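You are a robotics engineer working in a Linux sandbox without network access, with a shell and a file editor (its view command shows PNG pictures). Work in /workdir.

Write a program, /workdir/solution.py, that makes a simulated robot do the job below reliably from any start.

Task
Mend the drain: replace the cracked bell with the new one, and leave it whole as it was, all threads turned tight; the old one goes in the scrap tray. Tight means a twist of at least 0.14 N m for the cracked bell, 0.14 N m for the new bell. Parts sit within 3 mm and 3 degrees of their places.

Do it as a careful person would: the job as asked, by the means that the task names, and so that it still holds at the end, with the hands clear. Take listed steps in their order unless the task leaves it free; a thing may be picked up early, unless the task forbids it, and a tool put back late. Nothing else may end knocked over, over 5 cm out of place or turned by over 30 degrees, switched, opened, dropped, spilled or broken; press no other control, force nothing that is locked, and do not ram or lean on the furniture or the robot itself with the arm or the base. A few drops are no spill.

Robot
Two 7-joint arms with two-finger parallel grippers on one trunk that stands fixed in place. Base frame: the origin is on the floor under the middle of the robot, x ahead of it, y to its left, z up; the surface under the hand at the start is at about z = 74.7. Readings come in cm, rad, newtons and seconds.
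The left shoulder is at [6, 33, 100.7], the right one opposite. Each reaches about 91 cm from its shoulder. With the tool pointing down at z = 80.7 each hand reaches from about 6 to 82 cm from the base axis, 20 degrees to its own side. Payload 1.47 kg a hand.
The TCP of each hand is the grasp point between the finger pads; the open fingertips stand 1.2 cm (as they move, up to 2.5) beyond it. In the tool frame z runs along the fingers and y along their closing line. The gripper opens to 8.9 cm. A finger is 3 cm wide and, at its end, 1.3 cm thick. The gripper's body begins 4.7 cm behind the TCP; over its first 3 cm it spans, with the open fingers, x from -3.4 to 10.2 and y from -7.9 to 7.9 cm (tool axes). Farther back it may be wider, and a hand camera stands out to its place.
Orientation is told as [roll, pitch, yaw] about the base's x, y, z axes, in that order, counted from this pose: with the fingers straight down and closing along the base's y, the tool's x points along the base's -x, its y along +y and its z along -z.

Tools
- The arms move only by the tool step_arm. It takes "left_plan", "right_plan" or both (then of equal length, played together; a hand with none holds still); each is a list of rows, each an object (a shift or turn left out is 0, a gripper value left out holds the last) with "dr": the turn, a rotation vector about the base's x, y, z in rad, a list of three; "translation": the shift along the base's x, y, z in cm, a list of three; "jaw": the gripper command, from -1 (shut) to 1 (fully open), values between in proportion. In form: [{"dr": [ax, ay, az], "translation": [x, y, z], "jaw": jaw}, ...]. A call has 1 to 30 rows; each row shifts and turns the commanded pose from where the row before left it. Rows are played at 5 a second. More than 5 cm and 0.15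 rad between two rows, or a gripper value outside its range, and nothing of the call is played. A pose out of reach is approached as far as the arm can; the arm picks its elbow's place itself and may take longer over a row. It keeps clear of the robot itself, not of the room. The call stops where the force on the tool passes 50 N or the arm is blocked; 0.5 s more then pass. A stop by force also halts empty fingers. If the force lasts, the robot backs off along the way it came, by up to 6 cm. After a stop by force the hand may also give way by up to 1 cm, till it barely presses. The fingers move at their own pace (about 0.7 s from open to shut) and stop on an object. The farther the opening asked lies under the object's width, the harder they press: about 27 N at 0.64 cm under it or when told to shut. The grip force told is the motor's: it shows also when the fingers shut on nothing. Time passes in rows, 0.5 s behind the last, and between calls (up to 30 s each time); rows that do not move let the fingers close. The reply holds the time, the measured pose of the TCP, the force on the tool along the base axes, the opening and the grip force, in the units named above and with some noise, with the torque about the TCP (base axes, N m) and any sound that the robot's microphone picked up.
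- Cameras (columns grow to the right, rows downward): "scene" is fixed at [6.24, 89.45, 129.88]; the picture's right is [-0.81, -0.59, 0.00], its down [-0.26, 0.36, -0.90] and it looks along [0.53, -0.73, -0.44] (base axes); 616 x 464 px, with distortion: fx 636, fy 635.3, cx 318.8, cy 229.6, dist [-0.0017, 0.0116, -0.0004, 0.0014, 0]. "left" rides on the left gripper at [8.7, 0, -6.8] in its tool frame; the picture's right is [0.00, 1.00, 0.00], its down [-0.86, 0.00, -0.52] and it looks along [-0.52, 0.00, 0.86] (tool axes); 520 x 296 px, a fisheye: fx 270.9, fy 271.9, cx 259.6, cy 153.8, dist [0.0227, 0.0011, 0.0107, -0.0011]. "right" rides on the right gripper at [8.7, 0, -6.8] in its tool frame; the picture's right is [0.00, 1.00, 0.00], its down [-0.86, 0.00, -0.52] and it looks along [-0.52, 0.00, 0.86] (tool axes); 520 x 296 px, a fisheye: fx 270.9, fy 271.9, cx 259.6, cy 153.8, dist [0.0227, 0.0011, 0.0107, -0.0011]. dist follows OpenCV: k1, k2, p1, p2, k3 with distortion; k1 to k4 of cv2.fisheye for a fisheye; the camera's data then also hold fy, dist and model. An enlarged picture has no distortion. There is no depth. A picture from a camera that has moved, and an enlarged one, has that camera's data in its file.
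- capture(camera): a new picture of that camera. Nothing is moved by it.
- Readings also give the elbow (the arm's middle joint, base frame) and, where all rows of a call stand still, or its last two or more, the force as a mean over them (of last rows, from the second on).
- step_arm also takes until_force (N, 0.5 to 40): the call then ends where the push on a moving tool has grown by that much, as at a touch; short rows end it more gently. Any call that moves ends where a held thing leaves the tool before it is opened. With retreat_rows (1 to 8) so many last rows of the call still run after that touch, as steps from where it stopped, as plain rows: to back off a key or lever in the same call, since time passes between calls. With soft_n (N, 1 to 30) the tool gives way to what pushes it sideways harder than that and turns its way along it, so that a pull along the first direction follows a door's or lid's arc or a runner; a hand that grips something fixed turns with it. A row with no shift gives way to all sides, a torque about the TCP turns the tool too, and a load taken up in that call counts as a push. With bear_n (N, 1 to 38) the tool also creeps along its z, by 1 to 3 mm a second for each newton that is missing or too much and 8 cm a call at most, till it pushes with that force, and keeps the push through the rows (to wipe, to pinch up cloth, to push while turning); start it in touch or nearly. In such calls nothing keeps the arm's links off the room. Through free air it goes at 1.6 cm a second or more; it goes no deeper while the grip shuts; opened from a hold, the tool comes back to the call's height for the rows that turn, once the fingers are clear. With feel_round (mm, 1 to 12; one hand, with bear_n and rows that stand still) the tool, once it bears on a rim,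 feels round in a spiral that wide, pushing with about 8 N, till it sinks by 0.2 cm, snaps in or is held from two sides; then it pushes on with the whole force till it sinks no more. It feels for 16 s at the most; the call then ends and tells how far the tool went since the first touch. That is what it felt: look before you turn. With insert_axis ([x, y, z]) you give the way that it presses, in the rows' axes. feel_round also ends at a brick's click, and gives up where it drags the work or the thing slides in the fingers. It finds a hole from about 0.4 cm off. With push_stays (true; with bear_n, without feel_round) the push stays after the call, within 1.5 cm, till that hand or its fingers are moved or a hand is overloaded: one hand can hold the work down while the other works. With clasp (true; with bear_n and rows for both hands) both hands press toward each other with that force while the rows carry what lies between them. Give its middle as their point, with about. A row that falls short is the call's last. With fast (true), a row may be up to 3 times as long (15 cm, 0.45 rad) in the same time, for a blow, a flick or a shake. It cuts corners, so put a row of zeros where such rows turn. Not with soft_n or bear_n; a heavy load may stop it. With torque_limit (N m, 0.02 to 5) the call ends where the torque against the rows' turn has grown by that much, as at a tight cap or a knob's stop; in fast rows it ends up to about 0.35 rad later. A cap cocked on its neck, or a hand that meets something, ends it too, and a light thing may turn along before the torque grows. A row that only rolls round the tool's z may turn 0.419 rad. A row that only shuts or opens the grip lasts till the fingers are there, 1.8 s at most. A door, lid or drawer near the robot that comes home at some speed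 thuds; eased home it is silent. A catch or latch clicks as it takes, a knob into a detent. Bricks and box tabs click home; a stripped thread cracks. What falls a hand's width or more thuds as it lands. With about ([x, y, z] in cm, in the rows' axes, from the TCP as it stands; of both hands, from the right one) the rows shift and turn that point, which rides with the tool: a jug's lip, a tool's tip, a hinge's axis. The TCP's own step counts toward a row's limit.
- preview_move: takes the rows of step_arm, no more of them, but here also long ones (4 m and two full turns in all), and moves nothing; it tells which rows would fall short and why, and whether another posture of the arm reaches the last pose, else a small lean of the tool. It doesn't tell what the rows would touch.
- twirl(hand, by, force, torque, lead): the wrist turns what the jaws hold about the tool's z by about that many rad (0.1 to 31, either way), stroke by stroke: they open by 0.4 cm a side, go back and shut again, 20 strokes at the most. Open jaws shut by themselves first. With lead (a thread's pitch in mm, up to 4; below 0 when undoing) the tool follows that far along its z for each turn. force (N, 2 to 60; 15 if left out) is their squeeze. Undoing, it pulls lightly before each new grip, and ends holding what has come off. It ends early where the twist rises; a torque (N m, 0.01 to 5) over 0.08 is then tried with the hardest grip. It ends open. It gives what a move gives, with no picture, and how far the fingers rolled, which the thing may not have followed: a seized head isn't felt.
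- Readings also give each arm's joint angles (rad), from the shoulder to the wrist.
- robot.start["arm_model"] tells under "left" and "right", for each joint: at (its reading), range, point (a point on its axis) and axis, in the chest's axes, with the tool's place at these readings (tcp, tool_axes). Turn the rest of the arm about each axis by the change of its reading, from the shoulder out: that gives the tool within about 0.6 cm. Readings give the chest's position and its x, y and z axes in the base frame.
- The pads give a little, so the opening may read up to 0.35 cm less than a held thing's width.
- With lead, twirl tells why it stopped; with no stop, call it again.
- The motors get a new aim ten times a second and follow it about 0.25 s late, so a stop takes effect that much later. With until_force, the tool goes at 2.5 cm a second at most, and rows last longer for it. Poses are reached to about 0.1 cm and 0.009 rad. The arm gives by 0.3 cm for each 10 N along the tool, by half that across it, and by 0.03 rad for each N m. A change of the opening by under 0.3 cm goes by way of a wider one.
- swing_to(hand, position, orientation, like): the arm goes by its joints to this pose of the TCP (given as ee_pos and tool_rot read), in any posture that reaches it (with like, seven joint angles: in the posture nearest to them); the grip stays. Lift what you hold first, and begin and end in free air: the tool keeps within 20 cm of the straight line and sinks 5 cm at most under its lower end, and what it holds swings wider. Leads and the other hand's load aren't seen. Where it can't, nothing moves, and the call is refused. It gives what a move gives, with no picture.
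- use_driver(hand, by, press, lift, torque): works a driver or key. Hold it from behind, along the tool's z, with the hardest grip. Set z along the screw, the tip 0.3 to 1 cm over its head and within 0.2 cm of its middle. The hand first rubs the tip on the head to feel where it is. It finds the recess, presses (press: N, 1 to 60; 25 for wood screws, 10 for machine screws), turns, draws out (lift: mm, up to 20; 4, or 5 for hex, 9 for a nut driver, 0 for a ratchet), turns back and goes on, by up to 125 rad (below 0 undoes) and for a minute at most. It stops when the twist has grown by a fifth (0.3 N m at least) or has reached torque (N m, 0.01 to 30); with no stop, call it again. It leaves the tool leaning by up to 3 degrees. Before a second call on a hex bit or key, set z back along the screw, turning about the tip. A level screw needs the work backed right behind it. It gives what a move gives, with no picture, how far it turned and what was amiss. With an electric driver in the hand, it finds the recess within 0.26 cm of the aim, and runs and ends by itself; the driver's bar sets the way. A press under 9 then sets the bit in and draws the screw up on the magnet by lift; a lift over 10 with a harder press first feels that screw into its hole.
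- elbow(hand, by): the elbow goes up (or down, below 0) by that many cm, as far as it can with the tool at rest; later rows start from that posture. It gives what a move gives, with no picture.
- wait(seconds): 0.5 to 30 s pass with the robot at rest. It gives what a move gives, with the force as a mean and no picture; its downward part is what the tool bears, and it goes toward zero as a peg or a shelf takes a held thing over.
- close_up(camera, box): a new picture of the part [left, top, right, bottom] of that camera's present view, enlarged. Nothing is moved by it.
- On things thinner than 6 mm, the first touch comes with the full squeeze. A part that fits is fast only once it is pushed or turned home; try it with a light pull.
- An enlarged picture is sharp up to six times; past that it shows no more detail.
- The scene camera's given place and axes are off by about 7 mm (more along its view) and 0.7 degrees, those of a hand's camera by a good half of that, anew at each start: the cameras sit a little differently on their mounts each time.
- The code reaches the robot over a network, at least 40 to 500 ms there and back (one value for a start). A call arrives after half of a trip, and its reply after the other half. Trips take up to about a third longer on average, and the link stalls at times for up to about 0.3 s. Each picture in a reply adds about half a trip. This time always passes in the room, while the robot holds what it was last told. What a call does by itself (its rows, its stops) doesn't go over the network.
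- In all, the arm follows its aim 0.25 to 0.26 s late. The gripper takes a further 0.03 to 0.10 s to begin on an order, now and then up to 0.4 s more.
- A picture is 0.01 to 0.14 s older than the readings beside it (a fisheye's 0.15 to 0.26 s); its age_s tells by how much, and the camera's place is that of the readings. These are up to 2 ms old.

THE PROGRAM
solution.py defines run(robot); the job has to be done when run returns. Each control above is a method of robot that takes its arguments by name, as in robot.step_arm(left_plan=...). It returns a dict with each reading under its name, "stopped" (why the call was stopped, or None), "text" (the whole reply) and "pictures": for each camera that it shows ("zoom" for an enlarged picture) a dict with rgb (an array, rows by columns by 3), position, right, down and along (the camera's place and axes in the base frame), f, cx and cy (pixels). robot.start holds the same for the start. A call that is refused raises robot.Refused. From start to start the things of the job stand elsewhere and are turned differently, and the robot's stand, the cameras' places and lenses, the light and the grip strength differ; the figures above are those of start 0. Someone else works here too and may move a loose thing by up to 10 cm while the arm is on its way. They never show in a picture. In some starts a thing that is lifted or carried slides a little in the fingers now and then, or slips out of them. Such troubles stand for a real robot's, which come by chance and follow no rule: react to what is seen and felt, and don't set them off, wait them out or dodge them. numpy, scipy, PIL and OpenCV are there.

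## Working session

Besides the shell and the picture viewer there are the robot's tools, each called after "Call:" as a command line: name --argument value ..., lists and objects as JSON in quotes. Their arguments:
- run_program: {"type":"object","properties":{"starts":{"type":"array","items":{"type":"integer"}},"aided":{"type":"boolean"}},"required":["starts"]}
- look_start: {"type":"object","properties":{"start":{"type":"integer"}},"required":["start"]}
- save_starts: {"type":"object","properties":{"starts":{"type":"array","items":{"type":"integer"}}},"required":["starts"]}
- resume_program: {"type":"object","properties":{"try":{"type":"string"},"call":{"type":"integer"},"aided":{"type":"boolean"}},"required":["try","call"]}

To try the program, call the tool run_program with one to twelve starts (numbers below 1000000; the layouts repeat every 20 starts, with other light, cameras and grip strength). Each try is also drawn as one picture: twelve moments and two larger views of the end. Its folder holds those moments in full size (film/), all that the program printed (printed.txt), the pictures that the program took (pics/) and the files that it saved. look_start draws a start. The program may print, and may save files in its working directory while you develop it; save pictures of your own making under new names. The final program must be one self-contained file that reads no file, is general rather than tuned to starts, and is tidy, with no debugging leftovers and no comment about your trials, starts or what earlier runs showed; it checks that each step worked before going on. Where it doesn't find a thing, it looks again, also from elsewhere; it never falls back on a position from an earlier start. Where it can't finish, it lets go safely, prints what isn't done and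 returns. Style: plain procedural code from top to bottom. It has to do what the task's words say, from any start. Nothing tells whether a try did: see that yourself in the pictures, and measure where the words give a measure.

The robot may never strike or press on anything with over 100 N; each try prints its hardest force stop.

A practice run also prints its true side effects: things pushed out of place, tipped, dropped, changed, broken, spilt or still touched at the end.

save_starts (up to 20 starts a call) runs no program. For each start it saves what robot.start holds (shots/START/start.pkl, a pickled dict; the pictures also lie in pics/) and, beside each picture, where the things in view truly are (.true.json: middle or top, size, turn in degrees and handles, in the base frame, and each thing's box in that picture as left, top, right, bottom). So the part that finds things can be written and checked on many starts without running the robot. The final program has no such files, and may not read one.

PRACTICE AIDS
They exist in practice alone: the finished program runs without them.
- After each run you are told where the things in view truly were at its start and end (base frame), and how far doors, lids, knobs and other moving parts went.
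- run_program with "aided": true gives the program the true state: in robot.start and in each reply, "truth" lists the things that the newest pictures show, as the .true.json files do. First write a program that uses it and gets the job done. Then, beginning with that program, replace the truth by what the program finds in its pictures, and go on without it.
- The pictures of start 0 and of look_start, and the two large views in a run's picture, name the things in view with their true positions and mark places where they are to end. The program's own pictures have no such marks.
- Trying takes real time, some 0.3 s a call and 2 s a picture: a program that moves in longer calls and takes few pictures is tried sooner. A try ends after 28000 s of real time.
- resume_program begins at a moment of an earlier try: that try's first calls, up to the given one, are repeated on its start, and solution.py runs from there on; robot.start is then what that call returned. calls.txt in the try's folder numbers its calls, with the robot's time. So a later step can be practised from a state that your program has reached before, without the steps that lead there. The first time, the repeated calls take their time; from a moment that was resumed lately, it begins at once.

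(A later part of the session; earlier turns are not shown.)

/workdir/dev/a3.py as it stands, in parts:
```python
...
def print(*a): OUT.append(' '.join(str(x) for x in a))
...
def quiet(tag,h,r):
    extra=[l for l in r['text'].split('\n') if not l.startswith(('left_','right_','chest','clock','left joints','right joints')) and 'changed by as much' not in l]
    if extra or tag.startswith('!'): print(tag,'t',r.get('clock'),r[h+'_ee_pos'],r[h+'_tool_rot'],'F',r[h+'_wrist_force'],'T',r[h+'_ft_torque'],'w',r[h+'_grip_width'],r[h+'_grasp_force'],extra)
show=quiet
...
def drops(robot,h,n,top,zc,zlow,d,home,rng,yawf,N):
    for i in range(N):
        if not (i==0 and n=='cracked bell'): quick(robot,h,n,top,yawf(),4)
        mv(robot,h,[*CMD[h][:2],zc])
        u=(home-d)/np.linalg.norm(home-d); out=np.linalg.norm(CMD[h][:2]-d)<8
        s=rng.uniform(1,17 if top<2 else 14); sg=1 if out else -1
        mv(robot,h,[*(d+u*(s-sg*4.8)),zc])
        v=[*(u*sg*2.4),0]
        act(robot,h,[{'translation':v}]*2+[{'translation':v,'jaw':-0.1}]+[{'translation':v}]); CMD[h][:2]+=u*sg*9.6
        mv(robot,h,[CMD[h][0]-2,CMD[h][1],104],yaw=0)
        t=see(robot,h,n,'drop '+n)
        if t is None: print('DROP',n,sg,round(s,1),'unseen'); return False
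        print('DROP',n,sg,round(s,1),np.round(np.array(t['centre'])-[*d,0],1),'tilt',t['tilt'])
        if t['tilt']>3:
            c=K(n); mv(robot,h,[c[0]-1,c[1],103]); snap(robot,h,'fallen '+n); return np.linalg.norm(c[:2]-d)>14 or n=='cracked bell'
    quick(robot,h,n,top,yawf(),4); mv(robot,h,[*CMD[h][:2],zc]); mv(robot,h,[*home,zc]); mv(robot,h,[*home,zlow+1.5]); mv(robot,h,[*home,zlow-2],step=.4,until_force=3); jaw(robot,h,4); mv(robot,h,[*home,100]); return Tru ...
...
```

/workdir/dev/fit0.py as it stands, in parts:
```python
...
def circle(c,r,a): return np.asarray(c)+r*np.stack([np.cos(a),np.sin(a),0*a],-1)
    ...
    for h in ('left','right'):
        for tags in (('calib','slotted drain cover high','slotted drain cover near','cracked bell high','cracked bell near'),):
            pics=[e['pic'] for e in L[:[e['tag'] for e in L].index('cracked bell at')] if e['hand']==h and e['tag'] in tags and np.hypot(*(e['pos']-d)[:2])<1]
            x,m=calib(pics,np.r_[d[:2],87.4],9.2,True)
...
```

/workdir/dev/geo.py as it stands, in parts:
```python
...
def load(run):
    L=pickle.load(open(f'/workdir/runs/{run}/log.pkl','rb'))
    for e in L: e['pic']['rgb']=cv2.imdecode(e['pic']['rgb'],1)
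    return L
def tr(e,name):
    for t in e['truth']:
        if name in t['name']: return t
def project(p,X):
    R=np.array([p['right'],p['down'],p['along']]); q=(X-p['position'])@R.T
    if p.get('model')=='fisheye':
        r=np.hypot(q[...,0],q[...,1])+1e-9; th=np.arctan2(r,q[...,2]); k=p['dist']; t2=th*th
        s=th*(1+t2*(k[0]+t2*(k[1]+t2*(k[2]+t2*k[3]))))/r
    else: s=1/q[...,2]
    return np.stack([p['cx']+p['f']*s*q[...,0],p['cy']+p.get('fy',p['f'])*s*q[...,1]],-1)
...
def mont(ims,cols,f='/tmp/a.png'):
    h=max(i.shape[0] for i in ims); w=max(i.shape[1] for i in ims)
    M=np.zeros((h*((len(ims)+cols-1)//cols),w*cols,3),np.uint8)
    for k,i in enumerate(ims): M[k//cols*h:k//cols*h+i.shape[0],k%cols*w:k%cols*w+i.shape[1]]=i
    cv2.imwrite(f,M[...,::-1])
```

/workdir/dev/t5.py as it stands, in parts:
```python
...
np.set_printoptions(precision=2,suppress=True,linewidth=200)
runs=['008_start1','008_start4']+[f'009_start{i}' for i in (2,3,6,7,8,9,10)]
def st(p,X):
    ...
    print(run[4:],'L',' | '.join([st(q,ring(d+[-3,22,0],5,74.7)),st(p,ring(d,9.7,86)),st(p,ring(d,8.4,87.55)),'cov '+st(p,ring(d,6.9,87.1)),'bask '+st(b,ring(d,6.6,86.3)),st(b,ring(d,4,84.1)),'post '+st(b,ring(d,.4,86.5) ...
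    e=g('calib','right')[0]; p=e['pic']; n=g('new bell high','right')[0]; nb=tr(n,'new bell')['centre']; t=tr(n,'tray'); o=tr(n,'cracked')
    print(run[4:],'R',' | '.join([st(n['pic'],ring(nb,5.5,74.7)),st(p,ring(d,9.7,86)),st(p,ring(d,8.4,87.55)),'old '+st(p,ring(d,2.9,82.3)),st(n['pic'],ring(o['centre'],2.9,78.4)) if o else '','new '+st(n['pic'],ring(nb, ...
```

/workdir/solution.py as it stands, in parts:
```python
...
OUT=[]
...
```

```bash
mkdir -p /workdir/src; cd /workdir/src; cat > vision.py <<'E'
"""Mend the drain: take out cover and basket, swap the cracked bell for the new one, put all back.

Lengths are in cm, angles in rad. A part's pose is (foot, axis): the middle of its underside and the
unit vector from there towards its handle. The hand cameras find poses; the fingertips find heights.
"""
import cv2
import numpy as np
from scipy.optimize import least_squares
from scipy.spatial.transform import Rotation

UP = np.array([0.0, 0.0, 1.0])
TOOL_DOWN = np.diag([-1.0, 1.0, -1.0])
WOOD = np.array([146.0, 110.0, 76.0])     # pictures are balanced so that the table has this colour
RANDOM = np.random.default_rng(0)

# Round parts. An edge is (radius, height, kind, normal of the face before it, normal of the face after
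# it), with normals as (outward, upward). Kinds: an "outline" counts only against the background, a
# "ridge" wherever one of its faces shows, a "groove" where both do. A patch is (colour, radius, height).
# "face" is the height at which the fingertips meet the part beside its handle, "width" the handle's.
TOP, SIDE, UNDER = (0, 1), (1, 0), (0, -1)
BELL_EDGES = [(3.65, 0.0, "outline", UNDER, SIDE), (3.65, 3.0, "outline", SIDE, (1, 1)),
              (3.35, 3.3, "outline", (1, 1), TOP), (3.65, 0.0, "groove", UNDER, SIDE)]
BELL_PATCHES = [(3.1, 0.5), (3.1, 2.8), (1.6, 1.6)]
PARTS = {
    "rim": dict(radius=9.1, middle=0.0, patches=[("grey", 8.4, 0.0)],
                edges=[(9.1, 0.0, "ridge", SIDE, TOP), (7.75, 0.0, "ridge", TOP, (-1, 0))]),
    "cover": dict(radius=7.5, middle=0.3, face=0.35, top=2.4, width=2.4, step=np.pi / 6,
                  edges=[(7.5, 0.0, "outline", UNDER, SIDE), (7.5, 0.35, "outline", SIDE, TOP),
                         (1.15, 2.4, "ridge", TOP, TOP)],
                  patches=[("dark", 6.9, 0.35), ("dark", 2.8, 0.35), ("light", 0.5, 2.4)]),
    "basket": dict(radius=7.0, middle=1.3, face=0.25, top=2.6, width=1.6, step=np.pi / 2,
                   edges=[(7.0, 2.2, "outline", (2.2, -1.3), SIDE), (7.0, 2.38, "outline", SIDE, TOP),
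                          (6.2, 2.38, "ridge", TOP, TOP), (5.5, 0.25, "groove", (-2.1, 0.7), TOP),
                          (0.8, 2.6, "outline", SIDE, TOP)],
                   patches=[("grey", 6.6, 2.38), ("grey", 4.0, 0.25), ("blue", 0.3, 2.5)]),
    "cracked bell": dict(radius=3.65, middle=1.7, face=3.3, top=4.8, width=1.2, step=np.pi, wall=(0.6, 1.2, 1.8, 2.4),
                         edges=BELL_EDGES, patches=[("brown", r, h) for r, h in BELL_PATCHES]),
    "new bell": dict(radius=3.65, middle=1.7, face=3.3, top=4.8, width=1.2, step=np.pi, wall=(0.6, 1.2, 1.8, 2.4),
                     edges=BELL_EDGES, patches=[("light", r, h) for r, h in BELL_PATCHES]),
}

READ = {}                                                   # the newest readings
TONE = {}                                                   # per camera: the table's raw colour
MOUNT = {"left": np.zeros(6), "right": np.zeros(6)}         # per camera: its shift and turn on the mount


# ---------------------------------------------------------------- geometry

def unit(v):
    return v / (np.linalg.norm(v, axis=-1, keepdims=True) + 1e-9)


def turn(vector):
    return Rotation.from_rotvec(vector).as_matrix()


def wrap(angle, period=2 * np.pi):
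    return (angle + period / 2) % period - period / 2


def tilt_of(axis):
    return np.arccos(np.clip(axis[2], -1, 1))


def lean_to(axis):
    """The rotation vector that takes the vertical to this axis by the shortest way."""
    return unit(np.cross(UP, axis) + [1e-7, 0, 0]) * tilt_of(axis)


def tool_pose(hand):
    return (np.array(READ[hand + "_ee_pos"], float),
            Rotation.from_euler("xyz", READ[hand + "_tool_rot"]).as_matrix() @ TOOL_DOWN)


# ---------------------------------------------------------------- pictures

def remounted(view, mount):
    """The view with its camera where this correction of the mount puts it."""
    return dict(view, eye=view["position"] + mount[:3] @ view["given"], axes=turn(mount[3:]) @ view["given"])


def project(view, points):
    q = (points - view["eye"]) @ view["axes"].T
    off = np.hypot(q[..., 0], q[..., 1]) + 1e-9
    angle = np.minimum(np.arctan2(off, q[..., 2]), 1.5)
    k, a2 = view["dist"], angle * angle
    scale = angle * (1 + a2 * (k[0] + a2 * (k[1] + a2 * (k[2] + a2 * k[3])))) / off
    return np.stack([view["cx"] + view["f"] * scale * q[..., 0], view["cy"] + view["fy"] * scale * q[..., 1]], -1)


def pixels(image, uv):
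    """Nearest pixels; places outside the picture take its border."""
    return image[np.clip(uv[..., 1] + 0.5, 0, image.shape[0] - 1).astype(int),
                 np.clip(uv[..., 0] + 0.5, 0, image.shape[1] - 1).astype(int)]


def sample(image, uv):
    uv = uv.astype(np.float32)
    return cv2.remap(image, uv[..., 0], uv[..., 1], cv2.INTER_LINEAR, borderMode=cv2.BORDER_REPLICATE)


def colour_ratios(rgb):
    log = np.log(cv2.GaussianBlur(rgb, (0, 0), 1.0) + 4)
    return log[..., 0] - log[..., 1], log[..., 1] - log[..., 2]


def colour_masks(rgb):
    red, yellow = colour_ratios(rgb)
    level = cv2.GaussianBlur(rgb, (0, 0), 1.0).mean(-1) / WOOD.mean()
    grey = (red < 0.16) & (red > -0.14) & (np.abs(yellow) < 0.17)
    blue = (red < -0.14) & (yellow < -0.15)
    return {"grey": grey, "blue": blue, "dark": grey & (level < 0.75), "light": (grey | blue) & (level > 0.7),
            "brown": (yellow > 0.24) & (yellow - red > 0.125) & (red > 0.05), "red": (red > 0.55) & (yellow < 0.3),
            "wood": (np.abs(red - 0.3) < 0.13) & (np.abs(yellow - red - 0.06) < 0.11) & (level > 0.3)}


def make_view(hand, picture):
    """A hand camera's picture with its geometry, its colour classes and the pixels that no finger hides."""
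    raw = picture["rgb"].astype(np.float32)
    if hand not in TONE:
        red, yellow = colour_ratios(raw)
        wood = (np.abs(red - 0.29) < 0.13) & (np.abs(yellow - 0.36) < 0.12) & (raw.mean(-1) > 50)
        TONE[hand] = np.median(raw[wood], axis=0) if wood.any() else WOOD
    rgb = (raw * WOOD / TONE[hand]).astype(np.float32)
    rgb[raw.min(-1) > 245] = rgb[raw.min(-1) > 245].mean(-1, keepdims=True)
    u, _, vt = np.linalg.svd([picture["right"], picture["down"], picture["along"]])
    view = {key: np.array(picture[key], float) for key in ("position", "f", "fy", "cx", "cy", "dist")}
    view = remounted(dict(view, given=u @ vt, colours=colour_masks(rgb)), MOUNT[hand])
    lab = cv2.cvtColor(np.clip(rgb / 280, 0, 1), cv2.COLOR_RGB2Lab)
    view["lab"] = cv2.GaussianBlur(lab, (0, 0), 0.7) * np.float32([1, 1.5, 1.5])

    clear = np.zeros(raw.shape[:2], np.uint8)
    clear[3:-3, 3:-3] = 1
    tcp, axes = tool_pose(hand)
    half = READ[hand + "_grip_width"] / 2
    tip = 2.75 - 1.3 * (half / 4.45) ** 2.5
    for side in (-1, 1):
        for section in (((1.7, 1.55, tip), (1.7, 2.2, tip - 3.5)), ((1.7, 2.2, tip - 3.5), (2.3, 4.3, tip - 5.6))):
            corners = np.array([[x * wide, side * (half + y), z] for wide, thick, z in section
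                                for x in (-1, 1) for y in (-0.15, thick)])
            hull = cv2.convexHull(project(view, tcp + corners @ axes.T).astype(np.int32))
            cv2.fillConvexPoly(clear, hull, 0)
    view["clear"] = clear > 0
    return view


def edge_distances(view):
    """For eight directions across an edge: each pixel's distance from the nearest such edge."""
    if "distances" not in view:
        dx, dy = (cv2.Sobel(view["lab"], cv2.CV_32F, *order) for order in ((1, 0), (0, 1)))
        across = 0.5 * np.arctan2(2 * (dx * dy).sum(-1), (dx * dx - dy * dy).sum(-1))
        size = 10 * np.sqrt((dx * dx + dy * dy).sum(-1))
        edges = cv2.Canny((size * np.cos(across)).astype(np.int16), (size * np.sin(across)).astype(np.int16),
                          90, 180, L2gradient=True) > 0
        view["distances"] = np.stack([
            cv2.distanceTransform((~(edges & (np.abs(wrap(across - k * np.pi / 8, np.pi)) < 0.38))).astype(np.uint8),
                                  cv2.DIST_L2, 3) for k in range(8)], -1)
    return view["distances"]


# ---------------------------------------------------------------- finding parts

def edge_points(name, foot, axis, view, spacing):
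    """Points along the edges of a part in n poses: places, pixels, normals in the picture, and which show."""
    part = PARTS[name]
    height = ((view["eye"] - foot) * axis).sum(-1, keepdims=True)
    aside = view["eye"] - foot - height * axis
    away = np.linalg.norm(aside, axis=-1, keepdims=True)
    u = unit(aside)[:, None]
    v = np.cross(axis[:, None], u)
    places, tangents, shown = [], [], []
    for r, h, kind, *normals in part["edges"]:
        angle = np.linspace(0, 2 * np.pi, int(2 * np.pi * np.sqrt(r * part["radius"]) / (spacing * part["radius"])),
                            endpoint=False)
        cos, sin = np.cos(angle)[:, None], np.sin(angle)[:, None]
        one, two = (out * (away * cos.T - r) + up * (height - h) > 0 for out, up in normals)
        places.append(h * axis[:, None] + r * (cos * u + sin * v))
        tangents.append(cos * v - sin * u)
        shown.append({"outline": one ^ two, "ridge": one | two, "groove": one & two}[kind])
    cos = np.minimum(part["radius"] / away, 1)[:, None]
    for h in part.get("wall", ()):
        for side in (-1, 1):
            places.append(h * axis[:, None] + part["radius"] * (cos * u + side * np.sqrt(1 - cos * cos) * v))
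            tangents.append(axis[:, None])
            shown.append(cos[:, 0] < 0.9)
    places = foot[:, None] + np.concatenate(places, 1)
    uv = project(view, places)
    along = unit(project(view, places + 0.02 * np.concatenate(tangents, 1)) - uv)
    return places, uv, along[..., ::-1] * [1, -1], np.concatenate(shown, 1)


def colour_match(name, foot, axis, views):
    """For n poses: how far the pictures have the part's colours where it would be, 0 to 1."""
    u = unit(np.cross(axis, [0.83, 0.55, 0.09]))[:, None]
    angle = np.arange(8)[:, None] * np.pi / 4
    ring = np.cos(angle) * u + np.sin(angle) * np.cross(axis[:, None], u)
    shares = []
    for colour, r, h in PARTS[name]["patches"]:
        hits, count = 0.5, 1.5
        for view in views:
            uv = project(view, (foot + h * axis)[:, None] + r * ring)
            clear = pixels(view["clear"], uv)
            hits = hits + (pixels(view["colours"][colour], uv) & clear).sum(1)
            count = count + clear.sum(1)
        shares.append(hits / count)
    return np.exp(np.mean(np.log(shares), axis=0))


def edge_match(name, foot, axis, views, slack):
    """For n poses: how near the pictures have edges to the part's, within about slack cm, 0 to 1."""
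    total = 0
    for view in views:
        _, uv, normals, shown = edge_points(name, foot, axis, view, 0.26)
        direction = np.round(np.arctan2(normals[..., 1], normals[..., 0]) * 8 / np.pi).astype(int) % 8
        distance = np.take_along_axis(pixels(edge_distances(view), uv), direction[..., None], -1)[..., 0]
        width = 1 + slack * view["f"] / np.linalg.norm(foot - view["eye"], axis=-1, keepdims=True)
        near = np.where(pixels(view["clear"], uv), 1 / (1 + (distance / width) ** 2), 0.4)
        total = total + (near * shown).sum(1) / (shown.sum(1) + 1)
    return total / len(views)


def measure_edges(name, pose, view, reach):
    """The strongest edge within reach pixels of each edge point that shows: places, pixels, normals, misses."""
    places, uv, normals, shown = (a[0] for a in edge_points(name, pose[0][None], pose[1][None], view, 0.06))
    shown = shown & pixels(view["clear"], uv + 2 * normals) & pixels(view["clear"], uv - 2 * normals)
    steps = np.arange(-reach - 1.5, reach + 1.6, 0.5)
    profile = sample(view["lab"], uv[:, None] + steps[:, None] * normals[:, None])
    slope, steps = np.linalg.norm(profile[:, 4:] - profile[:, :-4], axis=-1), steps[3:-3]
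    before, here, after = slope[:, :-2], slope[:, 1:-1], slope[:, 2:]
    peaks = np.sqrt(here) * ((here >= before) & (here > after) & (here > 2.5)) / (1 + (steps / reach) ** 2)
    best = peaks.argmax(1)
    before, here, after, peak = (a[np.arange(len(best)), best] for a in (before, here, after, peaks))
    miss = steps[best] + 0.25 * (before - after) / np.minimum(before - 2 * here + after, -1e-6)
    miss = np.where(peak > 0, miss, np.inf)[shown]
    found = np.isfinite(miss)
    places, uv, normals = (a[shown][found] for a in (places, uv, normals))
    return places, uv + miss[found, None] * normals, normals, miss


def refine(name, pose, views, firm):
    """Fit the pose to the edges; firm holds the axis as it is. Also gives the share of edge points met."""
    for reach in (4, 2.5, 1.5):
        foot, axis = pose
        edges = [measure_edges(name, pose, view, reach) for view in views]
        across = turn(lean_to(axis))[:, :2]

        def misfit(x):
            spin = turn(across @ x[3:] / 5)
            rows = [((project(view, (places - foot) @ spin.T + foot + x[:3]) - uv) * normals).sum(1)
                    for view, (places, uv, normals, _) in zip(views, edges)]
            return np.concatenate(rows + [x[:3] * 0.5, x[3:] * (1000 if firm else 0.5)])

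        x = least_squares(misfit, np.zeros(5), loss="cauchy", f_scale=0.6, max_nfev=12).x
        pose = foot + x[:3], turn(across @ x[3:] / 5) @ axis
    misses = np.concatenate([measure_edges(name, pose, view, 1.5)[3] for view in views])
    return pose, (np.abs(misses) < 1.2).sum() / (len(misses) + 10)


def search(name, views, middle, spread, axis=UP, sway=0.0):
    """The part's best pose with its middle within spread of this one and its axis within sway of this one.

    Random poses climb towards a better match, and the worse ones drop out. Gives the pose and a score.
    """
    lift = PARTS[name]["middle"]
    low, high = np.subtract(middle, spread), np.add(middle, spread)
    count = int(np.clip(np.prod(2 * np.add(spread, [0.5] * 3)) * (3 + 12 * sway), 1000, 120000))
    centres = RANDOM.uniform(low, high, (count, 3))
    cos, around = RANDOM.uniform(np.cos(sway), 1, count), RANDOM.uniform(0, 2 * np.pi, count)
    sin = np.sqrt(1 - cos * cos)
    axes = np.stack([sin * np.cos(around), sin * np.sin(around), cos], -1) @ turn(lean_to(axis)).T
    keep = np.argsort(-colour_match(name, centres - lift * axes, axes, views))[:4000]
    centres, axes = centres[keep], axes[keep]

    slack = min(0.6, 0.4 * np.max(spread))
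    for survivors in (200, 140, 100, 70, 50, 35, 25, 18, 12, 8, 6, 4):
        feet = centres - lift * axes
        score = edge_match(name, feet, axes, views, slack) * np.sqrt(colour_match(name, feet, axes, views))
        score[axes @ axis < np.cos(sway) - 1e-6] = 0
        if survivors == 200:
            keep = np.argsort(-score)[:survivors]
        else:
            families = score.reshape(-1, 14)
            keep = (np.arange(len(families)) * 14 + families.argmax(1))[np.argsort(-families.max(1))[:survivors]]
        stride = np.tile(np.r_[0, np.linspace(0.3, 1.3, 13)], len(keep))[:, None] * slack
        best = list(zip(feet[keep], axes[keep]))
        centres, axes = np.repeat(centres[keep], 14, 0), np.repeat(axes[keep], 14, 0)
        rays = unit(centres - views[0]["eye"]) * RANDOM.normal(size=(len(centres), 1))
        centres = np.clip(centres + stride * (RANDOM.normal(size=centres.shape) + 1.5 * rays), low, high)
        axes = unit(axes + stride * RANDOM.normal(size=axes.shape) * min(sway, 1.5 / PARTS[name]["radius"]))
        slack *= 0.83

    results = []
    for pose in best[:3]:
        pose, share = refine(name, pose, views, sway == 0)
        results.append((share * np.sqrt(colour_match(name, pose[0][None], pose[1][None], views)[0]), pose))
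    score, pose = max(results, key=lambda result: result[0])
    return pose, score
E
cd ../dev; cat > v.py <<'E'
import sys,time; sys.path.insert(0,'/workdir/src')
import vision as V, numpy as np, cv2, pickle
from geo import load,tr,mont
np.set_printoptions(precision=2,suppress=True,linewidth=200)
def view(e):
    h=e['hand']; V.READ[h+'_ee_pos']=e['pos']; V.READ[h+'_tool_rot']=e['rpy']; V.READ[h+'_grip_width']=e['w']
    return V.make_view(h,e['pic'])
def reset():
    V.TONE.clear(); V.MOUNT['left']=np.zeros(6); V.MOUNT['right']=np.zeros(6)
def draw(e,v,name=None,pose=None,txt='',s=1):
    im=e['pic']['rgb'].copy(); im[~v['clear']]=im[~v['clear']]//2+np.uint8([0,60,0])
    im=cv2.resize(im,None,fx=s,fy=s,interpolation=cv2.INTER_CUBIC)
    if pose is not None:
        _,uv,n,sh=V.edge_points(name,pose[0][None],pose[1][None],v,0.1)
        for p in uv[sh]: cv2.circle(im,tuple(np.round(((p+.5)*s-.5)*16).astype(int).tolist()),12,(255,0,255),-1,cv2.LINE_AA,4)
    cv2.putText(im,txt,(3,14),0,.45,(255,255,0),1)
    return im
E
cat > t6.py <<'E'
from v import *
L=load('009_start7'); ims=[]
for i,n in ((2,'rim'),(5,'cover'),(9,'cover'),(20,'basket'),(26,'basket'),(40,'cracked bell'),(46,'cracked bell'),(57,'new bell'),(63,'new bell'),(68,'new bell'),(73,'basket'),(90,'cover')):
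    e=L[i]; v=view(e); t=tr(e,'cover' if n=='rim' else n); c=np.array(t['centre'])
    foot=c-[0,0,t['size'][2]/2] if n!='rim' else np.r_[c[:2],87.55]
    t0=time.time(); pose,s=V.search(n,[v],foot+[0,0,V.PARTS[n]['middle']],[2,2,1]); print(n,e['tag'],pose[0]-foot,round(s,2),round(time.time()-t0,2))
    ims.append(draw(e,v,n,pose))
mont(ims,3)
E
python3 t6.py
```

```text
rim calib [ 0.06 -0.3  -0.43] 0.87 0.44
cover slotted drain cover high [-0.29 -0.16  0.66] 0.73 0.41
cover slotted drain cover lifted [ 0.08 -0.1  -0.43] 0.68 0.39
basket strainer basket high [ 0.02 -0.23 -0.51] 0.88 0.69
basket strainer basket carried [ 0.06 -0.04 -0.45] 0.77 0.59
cracked bell cracked bell high [-0.05 -0.52 -1.51] 0.7 0.61
cracked bell cracked bell carried [-0.24  0.05  0.05] 0.78 0.59
new bell new bell near [-0.23  0.14 -0.1 ] 0.85 0.54
new bell new bell carried [-0.19  0.25  0.09] 0.8 0.6
new bell new bell lowered [-0.24  0.03  0.09] 0.63 0.57
basket strainer basket high [-0.08 -0.27 -0.55] 0.89 0.54
cover slotted drain cover near [ 0.1  -0.14 -0.4 ] 0.81 0.38
```

View /tmp/a.png

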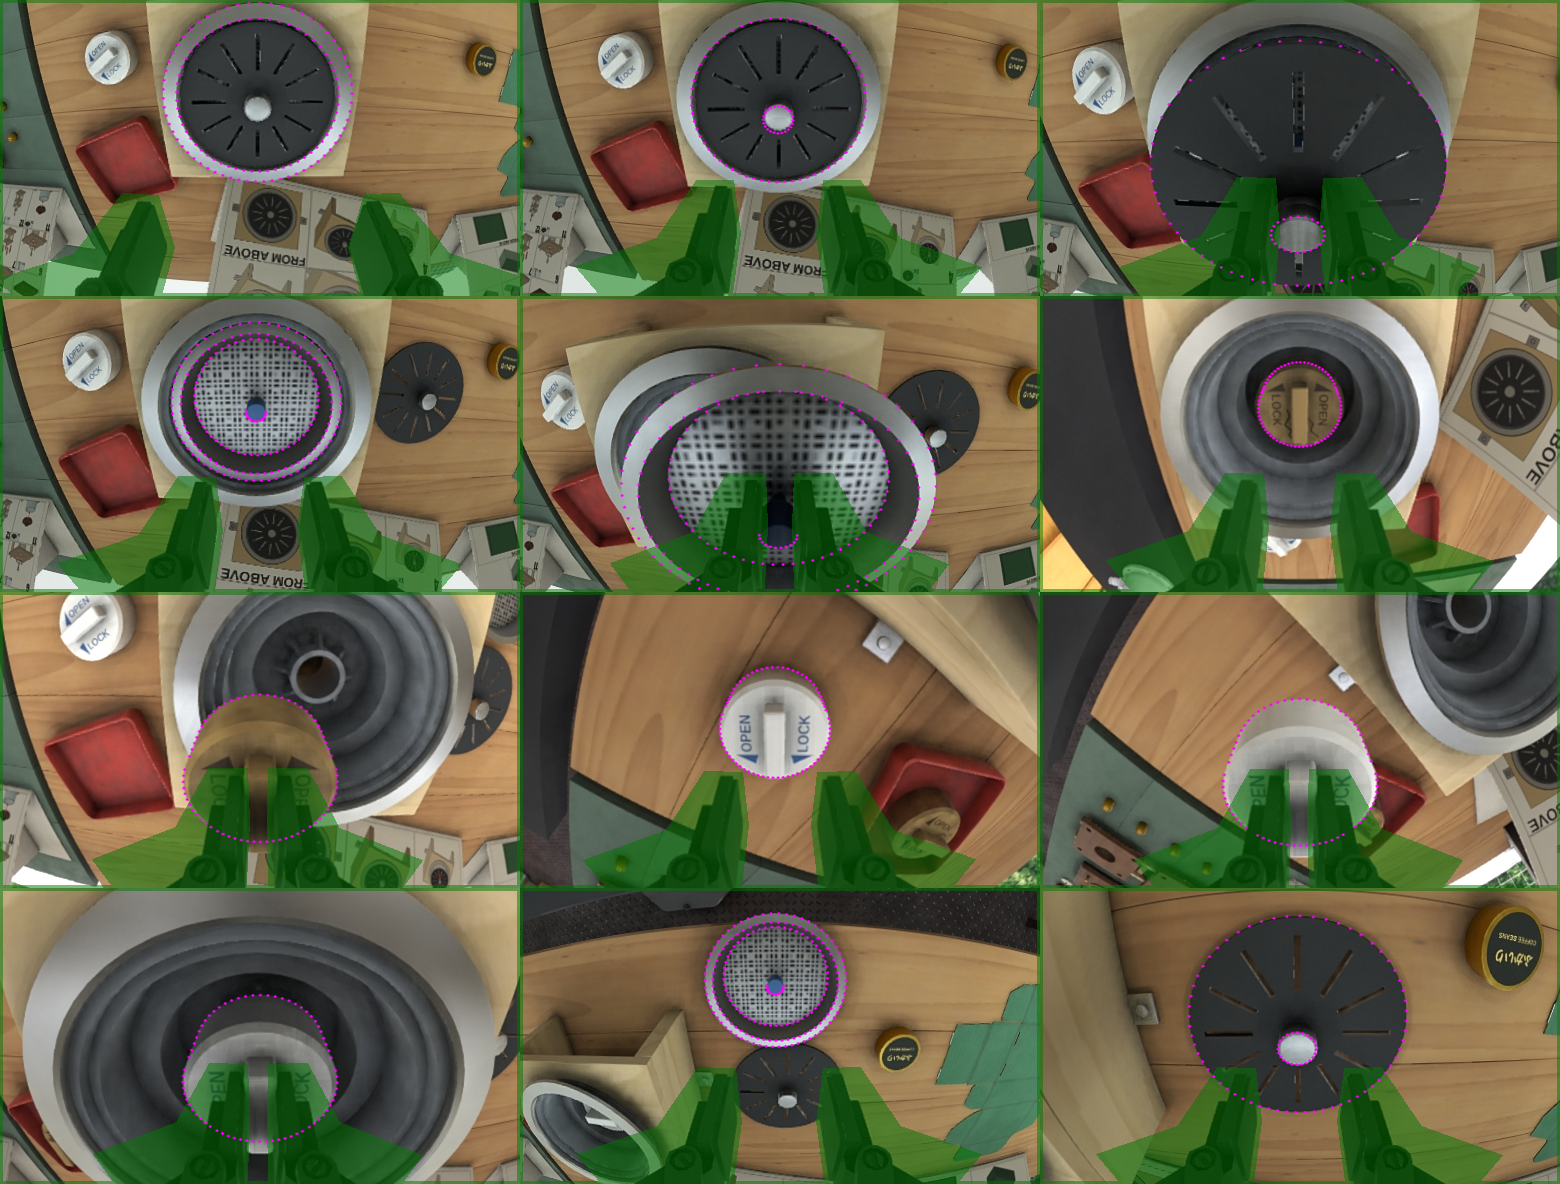

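```bash
cd /workdir/src; python3 - <<'E'
s=open('vision.py').read()
s=s.replace("(((1.7, 1.55, tip), (1.7, 2.2, tip - 3.5)), ((1.7, 2.2, tip - 3.5), (2.3, 4.3, tip - 5.6)))","(((1.65, 1.3, tip), (1.65, 1.9, tip - 3.8)), ((1.65, 1.9, tip - 3.8), (1.8, 3.3, tip - 5.4)))")
s+='''

def calibrate(hand, views, guess):
    """Find how the camera sits on its mount from several views of the rim. Gives the rim's middle, or None."""
    found = [search("rim", [view], guess, [1.8, 1.8, 1.3]) for view in views]
    views, poses = [v for v, (_, s) in zip(views, found) if s > 0.45], [pose for pose, s in found if s > 0.45]
    if len(views) < 3:
        return None
    x = np.r_[MOUNT[hand], np.median([pose[0] for pose in poses], axis=0)]
    for _ in range(3):
        edges = [measure_edges("rim", pose, view, 1.5) for pose, view in zip(poses, views)]

        def misfit(y):
            rows = [((project(remounted(view, y[:6]), places - pose[0] + y[6:]) - uv) * normals).sum(1)
                    for view, pose, (places, uv, normals, _) in zip(views, poses, edges)]
            return np.concatenate(rows + [y[:3] * 2, y[3:6] * 80])

        fit = least_squares(misfit, x, loss="soft_l1", f_scale=0.3, x_scale=[1, 1, 1, 0.05, 0.05, 0.05, 1, 1, 1])
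        x = fit.x
        views, poses = [remounted(view, x[:6]) for view in views], [(x[6:], UP)] * len(views)
    if np.median(np.abs(fit.fun)) > 0.6:
        return None
    MOUNT[hand] = x[:6]
    READ['fit']=np.median(np.abs(fit.fun))
    return x[6:]
'''
open('vision.py','w').write(s)
E
cd ../dev; cat > t7.py <<'E'
from v import *
runs=['008_start1','008_start4']+[f'009_start{i}' for i in (2,3,6,7,8,9,10)]
out={}
for run in runs:
    L=load(run); reset(); d=np.array(tr(L[2],'cover')['centre']); k=[e['tag'] for e in L].index('cracked bell at')
    for h in ('left','right'):
        es=[e for e in L[:k] if e['hand']==h and e['tag'] in ('calib','slotted drain cover near','cracked bell near') and np.hypot(*(e['pos']-d)[:2])<1]
        view([e for e in L if e['hand']==h][0])
        t0=time.time(); r=V.calibrate(h,[view(e) for e in es],np.r_[d[:2]+.5,87.3])
        print(run,h,len(es),V.MOUNT[h][:3],np.degrees(V.MOUNT[h][3:]),None if r is None else r-np.r_[d[:2],87.55],round(V.READ['fit'],2),round(time.time()-t0,1))
        out[run,h]=(V.MOUNT[h].copy(),V.TONE[h],r)
pickle.dump(out,open('cal.pkl','wb'))
E
python3 t7.py
```

```text
008_start1 left 4 [-0.43  0.2   0.1 ] [0.05 0.1  0.14] [-0.1   0.07 -0.22] 0.31 1.7
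008_start1 right 4 [-0.01 -0.56 -0.01] [ 0.44 -0.04 -0.03] [ 0.    0.07 -0.27] 0.26 1.5
008_start4 left 4 [-0.06 -0.35 -0.05] [-0.33 -0.2  -0.39] [-0.05  0.07 -0.36] 0.25 1.5
008_start4 right 4 [-0.44  0.03 -0.08] [ 0.61  0.2  -0.06] [-0.02  0.11  0.41] 0.21 1.5
009_start2 left 4 [ 0.13 -0.16 -0.09] [-0.02 -0.62  0.01] [-0.14  0.02  0.4 ] 0.33 1.5
009_start2 right 4 [-0.16 -0.22 -0.02] [ 0.32 -0.28 -0.06] [-0.07  0.1   0.02] 0.19 1.4
009_start3 left 4 [ 0.22 -0.3  -0.29] [ 0.02 -0.38  0.07] [ 0.05  0.01 -0.48] 0.24 1.4
009_start3 right 4 [0.77 0.07 0.86] [ 0.25  3.01 -5.54] [-0.03  0.   -0.61] 0.24 1.5
009_start6 left 4 [-0.25 -0.29 -0.09] [ 0.45 -0.34 -0.16] [ 0.01 -0.05 -0.55] 0.21 1.4
009_start6 right 4 [ 0.24 -0.01 -0.  ] [ 0.15 -0.26  0.12] [-0.05 -0.1  -0.04] 0.25 1.4
009_start7 left 4 [-0.21 -0.28 -0.05] [ 0.38 -0.92 -0.05] [-0.05 -0.05 -0.44] 0.18 1.4
009_start7 right 4 [-0.07  0.38  0.14] [ 0.06 -0.16 -0.21] [-0.03  0.07  0.3 ] 0.24 1.4
009_start8 left 4 [ 0.16 -0.1  -0.86] [0.36 0.06 0.57] [-0.06 -0.03  0.52] 0.23 1.4
009_start8 right 4 [-0.15  0.09  0.87] [-0.1   0.3  -0.14] [-0.04  0.12 -1.21] 0.36 1.4
009_start9 left 4 [ 0.15  1.18 -1.82] [-0.19  0.2   0.31] [-0.02  0.08  3.05] 0.29 1.3
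009_start9 right 4 [-0.06 -0.22 -0.12] [0.13 0.24 0.03] [ 0.06  0.08 -0.85] 0.16 1.3
009_start10 left 4 [ 0.78 -0.39  0.03] [ 0.13 -0.28 -0.09] [ 0.11  0.   -0.83] 0.3 1.4
009_start10 right 4 [-0.25  0.49  0.14] [-0.8  -0.23 -0.14] [-0.06  0.03  0.07] 0.24 1.5
```

```bash
cd /workdir/src; cat > motion.py <<'E'


# ---------------------------------------------------------------- moving

YAW = {"left": 0.0, "right": 0.0}                           # each wrist's turn, counted on past half a turn


def note(reply):
    READ.update({key: value for key, value in reply.items() if key.startswith(("left_", "right_"))})
    return reply


def tool_axes(yaw, axis=UP):
    """The tool's axes when it is turned by yaw and its fingers point against this axis."""
    return turn(lean_to(axis)) @ turn(yaw * UP) @ TOOL_DOWN


def attitude(hand):
    """The tool's present yaw and axis."""
    axes = tool_pose(hand)[1]
    level = turn(-lean_to(-axes[:, 2])) @ axes @ TOOL_DOWN
    YAW[hand] += wrap(np.arctan2(level[1, 0], level[0, 0]) - YAW[hand])
    return YAW[hand], -axes[:, 2]


def jaw(opening):
    return float(np.clip(opening / 4.45 - 1, -1, 1))


def move(robot, hand, position=None, yaw=None, axis=None, stride=3.0, swing=0.14, opening=None, **limits):
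    """Go straight to a pose; what is left out stays. Gives why the arm stopped early, or None."""
    start, (yaw0, axis0) = tool_pose(hand)[0], attitude(hand)
    shift = np.zeros(3) if position is None else np.subtract(position, start)
    twist = 0.0 if yaw is None else yaw - yaw0
    bend = np.zeros(3) if axis is None else lean_to(axis) - lean_to(axis0)
    count = int(np.ceil(max(1, np.linalg.norm(shift) / stride, np.hypot(twist, np.linalg.norm(bend)) / swing)))
    frames = [turn(lean_to(axis0) + share * bend) @ turn((yaw0 + share * twist) * UP)
              for share in np.linspace(0, 1, count + 1)]
    rows = [{"translation": (shift / count).tolist(), "dr": Rotation.from_matrix(b @ a.T).as_rotvec().tolist()}
            for a, b in zip(frames, frames[1:])]
    if opening is not None:
        rows[0]["jaw"] = jaw(opening)
    for first in range(0, count, 30):
        YAW[hand] += twist * min(30, count - first) / count / 2
        stopped = note(robot.step_arm(**{hand + "_plan": rows[first:first + 30]}, **limits))["stopped"]
        attitude(hand)
        if stopped:
            return stopped
    return None


def set_fingers(robot, hand, opening):
    note(robot.step_arm(**{hand + "_plan": [{"jaw": jaw(opening)}]}))
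    return READ[hand + "_grip_width"]


def look(robot, hand):
    """A picture from the hand's camera, once the arm has come to rest."""
    note(robot.wait(seconds=0.5))
    return make_view(hand, note(robot.capture(camera=hand))["pictures"][hand])
E
cd ../dev; cat > hooks.py <<'E'


# ================= dev hooks
import pickle, builtins, traceback
LOG=[];OUT=[];TAG=['']
def say(*a): OUT.append(' '.join(str(np.round(x,2)) if isinstance(x,(np.ndarray,float)) else str(x) for x in a))
class Spy:
    def __init__(s,robot): s.r=robot; s.start=robot.start; s.Refused=robot.Refused; s.n=0; s.hook=None
    def __getattr__(s,k):
        f=getattr(s.r,k)
        def g(**kw):
            if s.hook: kw=s.hook(k,kw) or kw
            r=f(**kw); s.n+=1
            if k=='capture':
                h=kw['camera']; p=dict(r['pictures'][h]); p['rgb']=cv2.imencode('.png',p['rgb'])[1]
                R=dict(READ); R.update({a:b for a,b in r.items() if a.startswith(('left_','right_'))})
                LOG.append(dict(tag=TAG[0],hand=h,pic=p,truth=r.get('truth',[]),pos=np.array(R.get(h+'_ee_pos',0)),rpy=R.get(h+'_tool_rot'),w=R.get(h+'_grip_width'),mount=MOUNT.get(h,np.zeros(6)).copy(),tone=TONE.get(h),call=s.n))
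                say(' pic',len(LOG)-1,h,'call',s.n)
            elif k=='step_arm':
                h='left' if 'left_plan' in kw else 'right'
                extra=[l[:150] for l in r['text'].split('\n') if not l.startswith(('left_','right_','chest','clock','left joints','right joints')) and 'changed by as much' not in l]
                say('  #%d'%s.n,h[0],len(kw[h+'_plan']),{a:b for a,b in kw.items() if not a.endswith('plan')} or '','t',r['clock'],r[h+'_ee_pos'],r[h+'_tool_rot'],'F',r[h+'_wrist_force'],'Tz',r[h+'_ft_torque'][2],'w',r[h+'_grip_width'],extra or '')
            return r
        return g
def dump():
    pickle.dump(LOG,open('log.pkl','wb')); open('out.txt','w').write('\n'.join(OUT))
def T(e,n):
    for t in e:
        if n in t['name']: return t
E
cat > c1.py <<'E'
def run(robot):
    d=np.r_[T(robot.start['truth'],'cover')['centre'][:2],87.55]
    robot=Spy(robot); note(robot.start); pi=np.pi
    move(robot,'right',d+[-3,-34,17],0,UP); look(robot,'right')
    for h,s in (('left',1),('right',-1)):
        for off,yaw,ax in (((0,0,17),0,UP),((3,9,15),0,UP),((2,-7,12),0,UP),((0,0,8),0,UP),((0,0,5),0,UP),((-4,0,16),0,(-.4,0,1)),((0,3,14),pi/2,UP),((0,0,8),pi/2,UP),((0,7,14),pi/2,(0,.4,1)),((-2,0,16),pi,UP),((0,0,9),pi,UP),((0,0,17),0,UP)):
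            p=d+np.multiply(off,[1,s,1]); a=unit(np.multiply(ax,[1.,s,1]))
            move(robot,h,p,yaw*s,a); e0=tool_pose(h)[0]-p; TAG[0]='calib'; look(robot,h); say('ERR',e0,tool_pose(h)[0]-p)
        p=d+[0,0,5]
        for k in range(4):
            move(robot,h,p,0,UP); e0=tool_pose(h)[0]-p; note(robot.wait(seconds=.5)); say('SERVO',e0,tool_pose(h)[0]-p,READ[h+'_tool_rot'])
        move(robot,h,d+[-3,34*s,17],0,UP)
    dump()
E
cat ../src/vision.py ../src/motion.py hooks.py c1.py > ../solution.py
```

```text
(no output)
```

Call:
run_program --starts '[3,8,9]' --aided true

```text
start 3: the program ran to its end; ended at 115 s after 93 calls; force stops 0; side effects: none; picture: runs/011_start3/film.png
truly, at the start (base frame, cm): strainer basket middle [40.0, 10.0, 85.2], turned -90.0 degrees; slotted drain cover middle [40.0, 10.0, 87.9], turned -90.0 degrees; new bell middle [29.9, -6.9, 77.1], turned 37.0 degrees; trap scrap top [47.9, -11.4, 75.1], turned -71.0 degrees; leaflet middle [61.0, 24.5, 88.0], turned -85.0 degrees; scrap tray middle [47.9, -11.4, 76.2], turned -71.0 degrees; brass finial middle [42.5, -38.5, 75.7], turned 90.0 degrees; brass finial middle [49.0, -38.5, 75.7], turned 90.0 degrees; brass finial middle [36.0, -38.5, 75.7], turned 90.0 degrees; brass finial middle [29.5, -38.5, 75.7], turned 90.0 degrees; round bean tin middle [35.0, 46.0, 75.8], turned -90.0 degrees; square wooden plate middle [49.5, -51.5, 76.6], turned -90.0 degrees; shelf rest middle [41.5, -51.5, 75.4], turned -90.0 degrees
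truly, at the end (base frame, cm): strainer basket middle [40.0, 10.0, 85.2], turned -90.0 degrees; slotted drain cover middle [40.0, 10.0, 87.9], turned -90.0 degrees; new bell middle [29.9, -6.9, 77.1], turned 37.0 degrees; trap scrap top [47.9, -11.4, 75.1], turned -71.0 degrees; round bean tin middle [35.0, 46.0, 75.8], turned -90.0 degrees; brass finial middle [36.0, -38.5, 75.7], turned 90.0 degrees; green gift box right inner wall middle [37.0, 57.9, 74.8], turned to 0.0 degrees (shut 90.0, open 0.0); brass finial middle [42.5, -38.5, 75.7], turned 90.0 degrees; brass finial middle [29.5, -38.5, 75.7], turned 90.0 degrees; scrap tray middle [47.9, -11.4, 76.2], turned -71.0 degrees; green gift box right wall top middle [37.0, 61.3, 74.8], turned to 0.0 degrees (shut 90.0, open 0.0); brass finial middle [49.0, -38.5, 75.7], turned 90.0 degrees; green gift box right outer wall middle [37.0, 64.7, 74.8], turned to -0.0 degrees (shut 90.0, open 0.0); leaflet middle [61.0, 24.5, 88.0], turned -85.0 degrees; green gift box right front ear middle [28.3, 65.7, 74.8], turned to -0.0 degrees (shut 90.0, open 0.0); green gift box right back ear middle [45.6, 65.7, 74.8], turned to 0.0 degrees (shut 90.0, open 0.0)
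truly, parts that move: green gift box right inner wall turns from 90 (shut) to 0 (open) degrees: 0 at the start, 0 to 0 on the way, 0 at the end; green gift box right wall top turns from 90 (shut) to 0 (open) degrees: 0 at the start, 0 to 0 on the way, 0 at the end; green gift box right outer wall turns from 90 (shut) to 0 (open) degrees: -0 at the start, -0 to -0 on the way, -0 at the end; green gift box right front ear turns from 90 (shut) to 0 (open) degrees: -0 at the start, -0 to -0 on the way, -0 at the end; green gift box right back ear turns from 90 (shut) to 0 (open) degrees: 0 at the start, 0 to 0 on the way, 0 at the end; green gift box right lid wing turns from 90 (shut) to 0 (open) degrees: 0 at the start, 0 to 0 on the way, 0 at the end

start 8: the program ran to its end; ended at 108 s after 93 calls; force stops 0; side effects: none; picture: runs/011_start8/film.png
truly, at the start (base frame, cm): strainer basket middle [45.0, 15.0, 85.2], turned -90.0 degrees; slotted drain cover middle [45.0, 15.0, 87.9], turned -90.0 degrees; new bell middle [35.8, -11.4, 77.1], turned -30.0 degrees; trap scrap top [54.7, -7.8, 75.1], turned -90.0 degrees; leaflet middle [72.0, 32.3, 88.0], turned -90.0 degrees; round bean tin middle [40.0, 51.0, 75.8], turned -90.0 degrees; scrap tray middle [54.7, -7.8, 76.2], turned -90.0 degrees; brass finial middle [34.5, -33.5, 75.7], turned 90.0 degrees; brass finial middle [41.0, -33.5, 75.7], turned 90.0 degrees; green gift box right inner wall middle [42.0, 62.9, 74.8], turned to 0.0 degrees (shut 90.0, open 0.0)
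truly, at the end (base frame, cm): strainer basket middle [45.0, 15.0, 85.2], turned -90.0 degrees; slotted drain cover middle [45.0, 15.0, 87.9], turned -90.0 degrees; new bell middle [35.8, -11.4, 77.1], turned -30.0 degrees; trap scrap top [54.7, -7.8, 75.1], turned -90.0 degrees; round bean tin middle [40.0, 51.0, 75.8], turned -90.0 degrees; brass finial middle [41.0, -33.5, 75.7], turned 90.0 degrees; green gift box right inner wall middle [42.0, 62.9, 74.8], turned to 0.0 degrees (shut 90.0, open 0.0); brass finial middle [47.5, -33.5, 75.7], turned 90.0 degrees; brass finial middle [34.5, -33.5, 75.7], turned 90.0 degrees; scrap tray middle [54.7, -7.8, 76.2], turned -90.0 degrees; green gift box right wall top middle [42.0, 66.3, 74.8], turned to 0.0 degrees (shut 90.0, open 0.0); brass finial middle [54.0, -33.5, 75.7], turned 90.0 degrees; green gift box right outer wall middle [42.0, 69.7, 74.8], turned to -0.0 degrees (shut 90.0, open 0.0); green gift box right front ear middle [33.3, 70.7, 74.8], turned to -0.0 degrees (shut 90.0, open 0.0); green gift box right back ear middle [50.6, 70.7, 74.8], turned to 0.0 degrees (shut 90.0, open 0.0); square wooden plate middle [38.5, -46.5, 76.6], turned -90.0 degrees
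truly, parts that move: green gift box right inner wall turns from 90 (shut) to 0 (open) degrees: 0 at the start, 0 to 0 on the way, 0 at the end; green gift box right wall top turns from 90 (shut) to 0 (open) degrees: 0 at the start, 0 to 0 on the way, 0 at the end; green gift box right outer wall turns from 90 (shut) to 0 (open) degrees: -0 at the start, -0 to -0 on the way, -0 at the end; green gift box right front ear turns from 90 (shut) to 0 (open) degrees: -0 at the start, -0 to -0 on the way, -0 at the end; green gift box right back ear turns from 90 (shut) to 0 (open) degrees: 0 at the start, 0 to 0 on the way, 0 at the end; green gift box right lid wing turns from 90 (shut) to 0 (open) degrees: 0 at the start, 0 to 0 on the way, 0 at the end

start 9: the program ran to its end; ended at 120 s after 93 calls; force stops 0; side effects: none; picture: runs/011_start9/film.png
truly, at the start (base frame, cm): strainer basket middle [40.0, 10.0, 85.2], turned -90.0 degrees; slotted drain cover middle [40.0, 10.0, 87.9], turned -90.0 degrees; new bell middle [32.5, -14.3, 77.1], turned -155.0 degrees; trap scrap top [61.6, -10.5, 75.1], turned -109.0 degrees; leaflet middle [70.5, 31.0, 88.0], turned -107.0 degrees; round bean tin middle [35.0, 46.0, 75.8], turned -90.0 degrees; brass finial middle [36.0, -38.5, 75.7], turned 90.0 degrees; brass finial middle [29.5, -38.5, 75.7], turned 90.0 degrees; brass finial middle [42.5, -38.5, 75.7], turned 90.0 degrees
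truly, at the end (base frame, cm): strainer basket middle [40.0, 10.0, 85.2], turned -90.0 degrees; slotted drain cover middle [40.0, 10.0, 87.9], turned -90.0 degrees; new bell middle [32.5, -14.3, 77.1], turned -155.0 degrees; trap scrap top [61.6, -10.5, 75.1], turned -109.0 degrees; round bean tin middle [35.0, 46.0, 75.8], turned -90.0 degrees; brass finial middle [36.0, -38.5, 75.7], turned 90.0 degrees; green gift box right inner wall middle [37.0, 57.9, 74.8], turned to 0.0 degrees (shut 90.0, open 0.0); brass finial middle [42.5, -38.5, 75.7], turned 90.0 degrees; brass finial middle [29.5, -38.5, 75.7], turned 90.0 degrees; green gift box right wall top middle [37.0, 61.3, 74.8], turned to 0.0 degrees (shut 90.0, open 0.0); brass finial middle [49.0, -38.5, 75.7], turned 90.0 degrees; green gift box right outer wall middle [37.0, 64.7, 74.8], turned to -0.0 degrees (shut 90.0, open 0.0); green gift box right front ear middle [28.4, 65.7, 74.8], turned to -0.0 degrees (shut 90.0, open 0.0); green gift box right back ear middle [45.6, 65.7, 74.8], turned to 0.0 degrees (shut 90.0, open 0.0); square wooden plate middle [33.5, -51.5, 76.6], turned -90.0 degrees; shelf rest middle [41.5, -51.5, 75.4], turned -90.0 degrees
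truly, parts that move: green gift box right inner wall turns from 90 (shut) to 0 (open) degrees: 0 at the start, 0 to 0 on the way, 0 at the end; green gift box right wall top turns from 90 (shut) to 0 (open) degrees: 0 at the start, 0 to 0 on the way, 0 at the end; green gift box right outer wall turns from 90 (shut) to 0 (open) degrees: -0 at the start, -0 to -0 on the way, -0 at the end; green gift box right back ear turns from 90 (shut) to 0 (open) degrees: 0 at the start, 0 to 0 on the way, 0 at the end; green gift box right front ear turns from 90 (shut) to 0 (open) degrees: -0 at the start, -0 to -0 on the way, -0 at the end; green gift box right lid wing turns from 90 (shut) to 0 (open) degrees: 0 at the start, 0 to 0 on the way, 0 at the end
```

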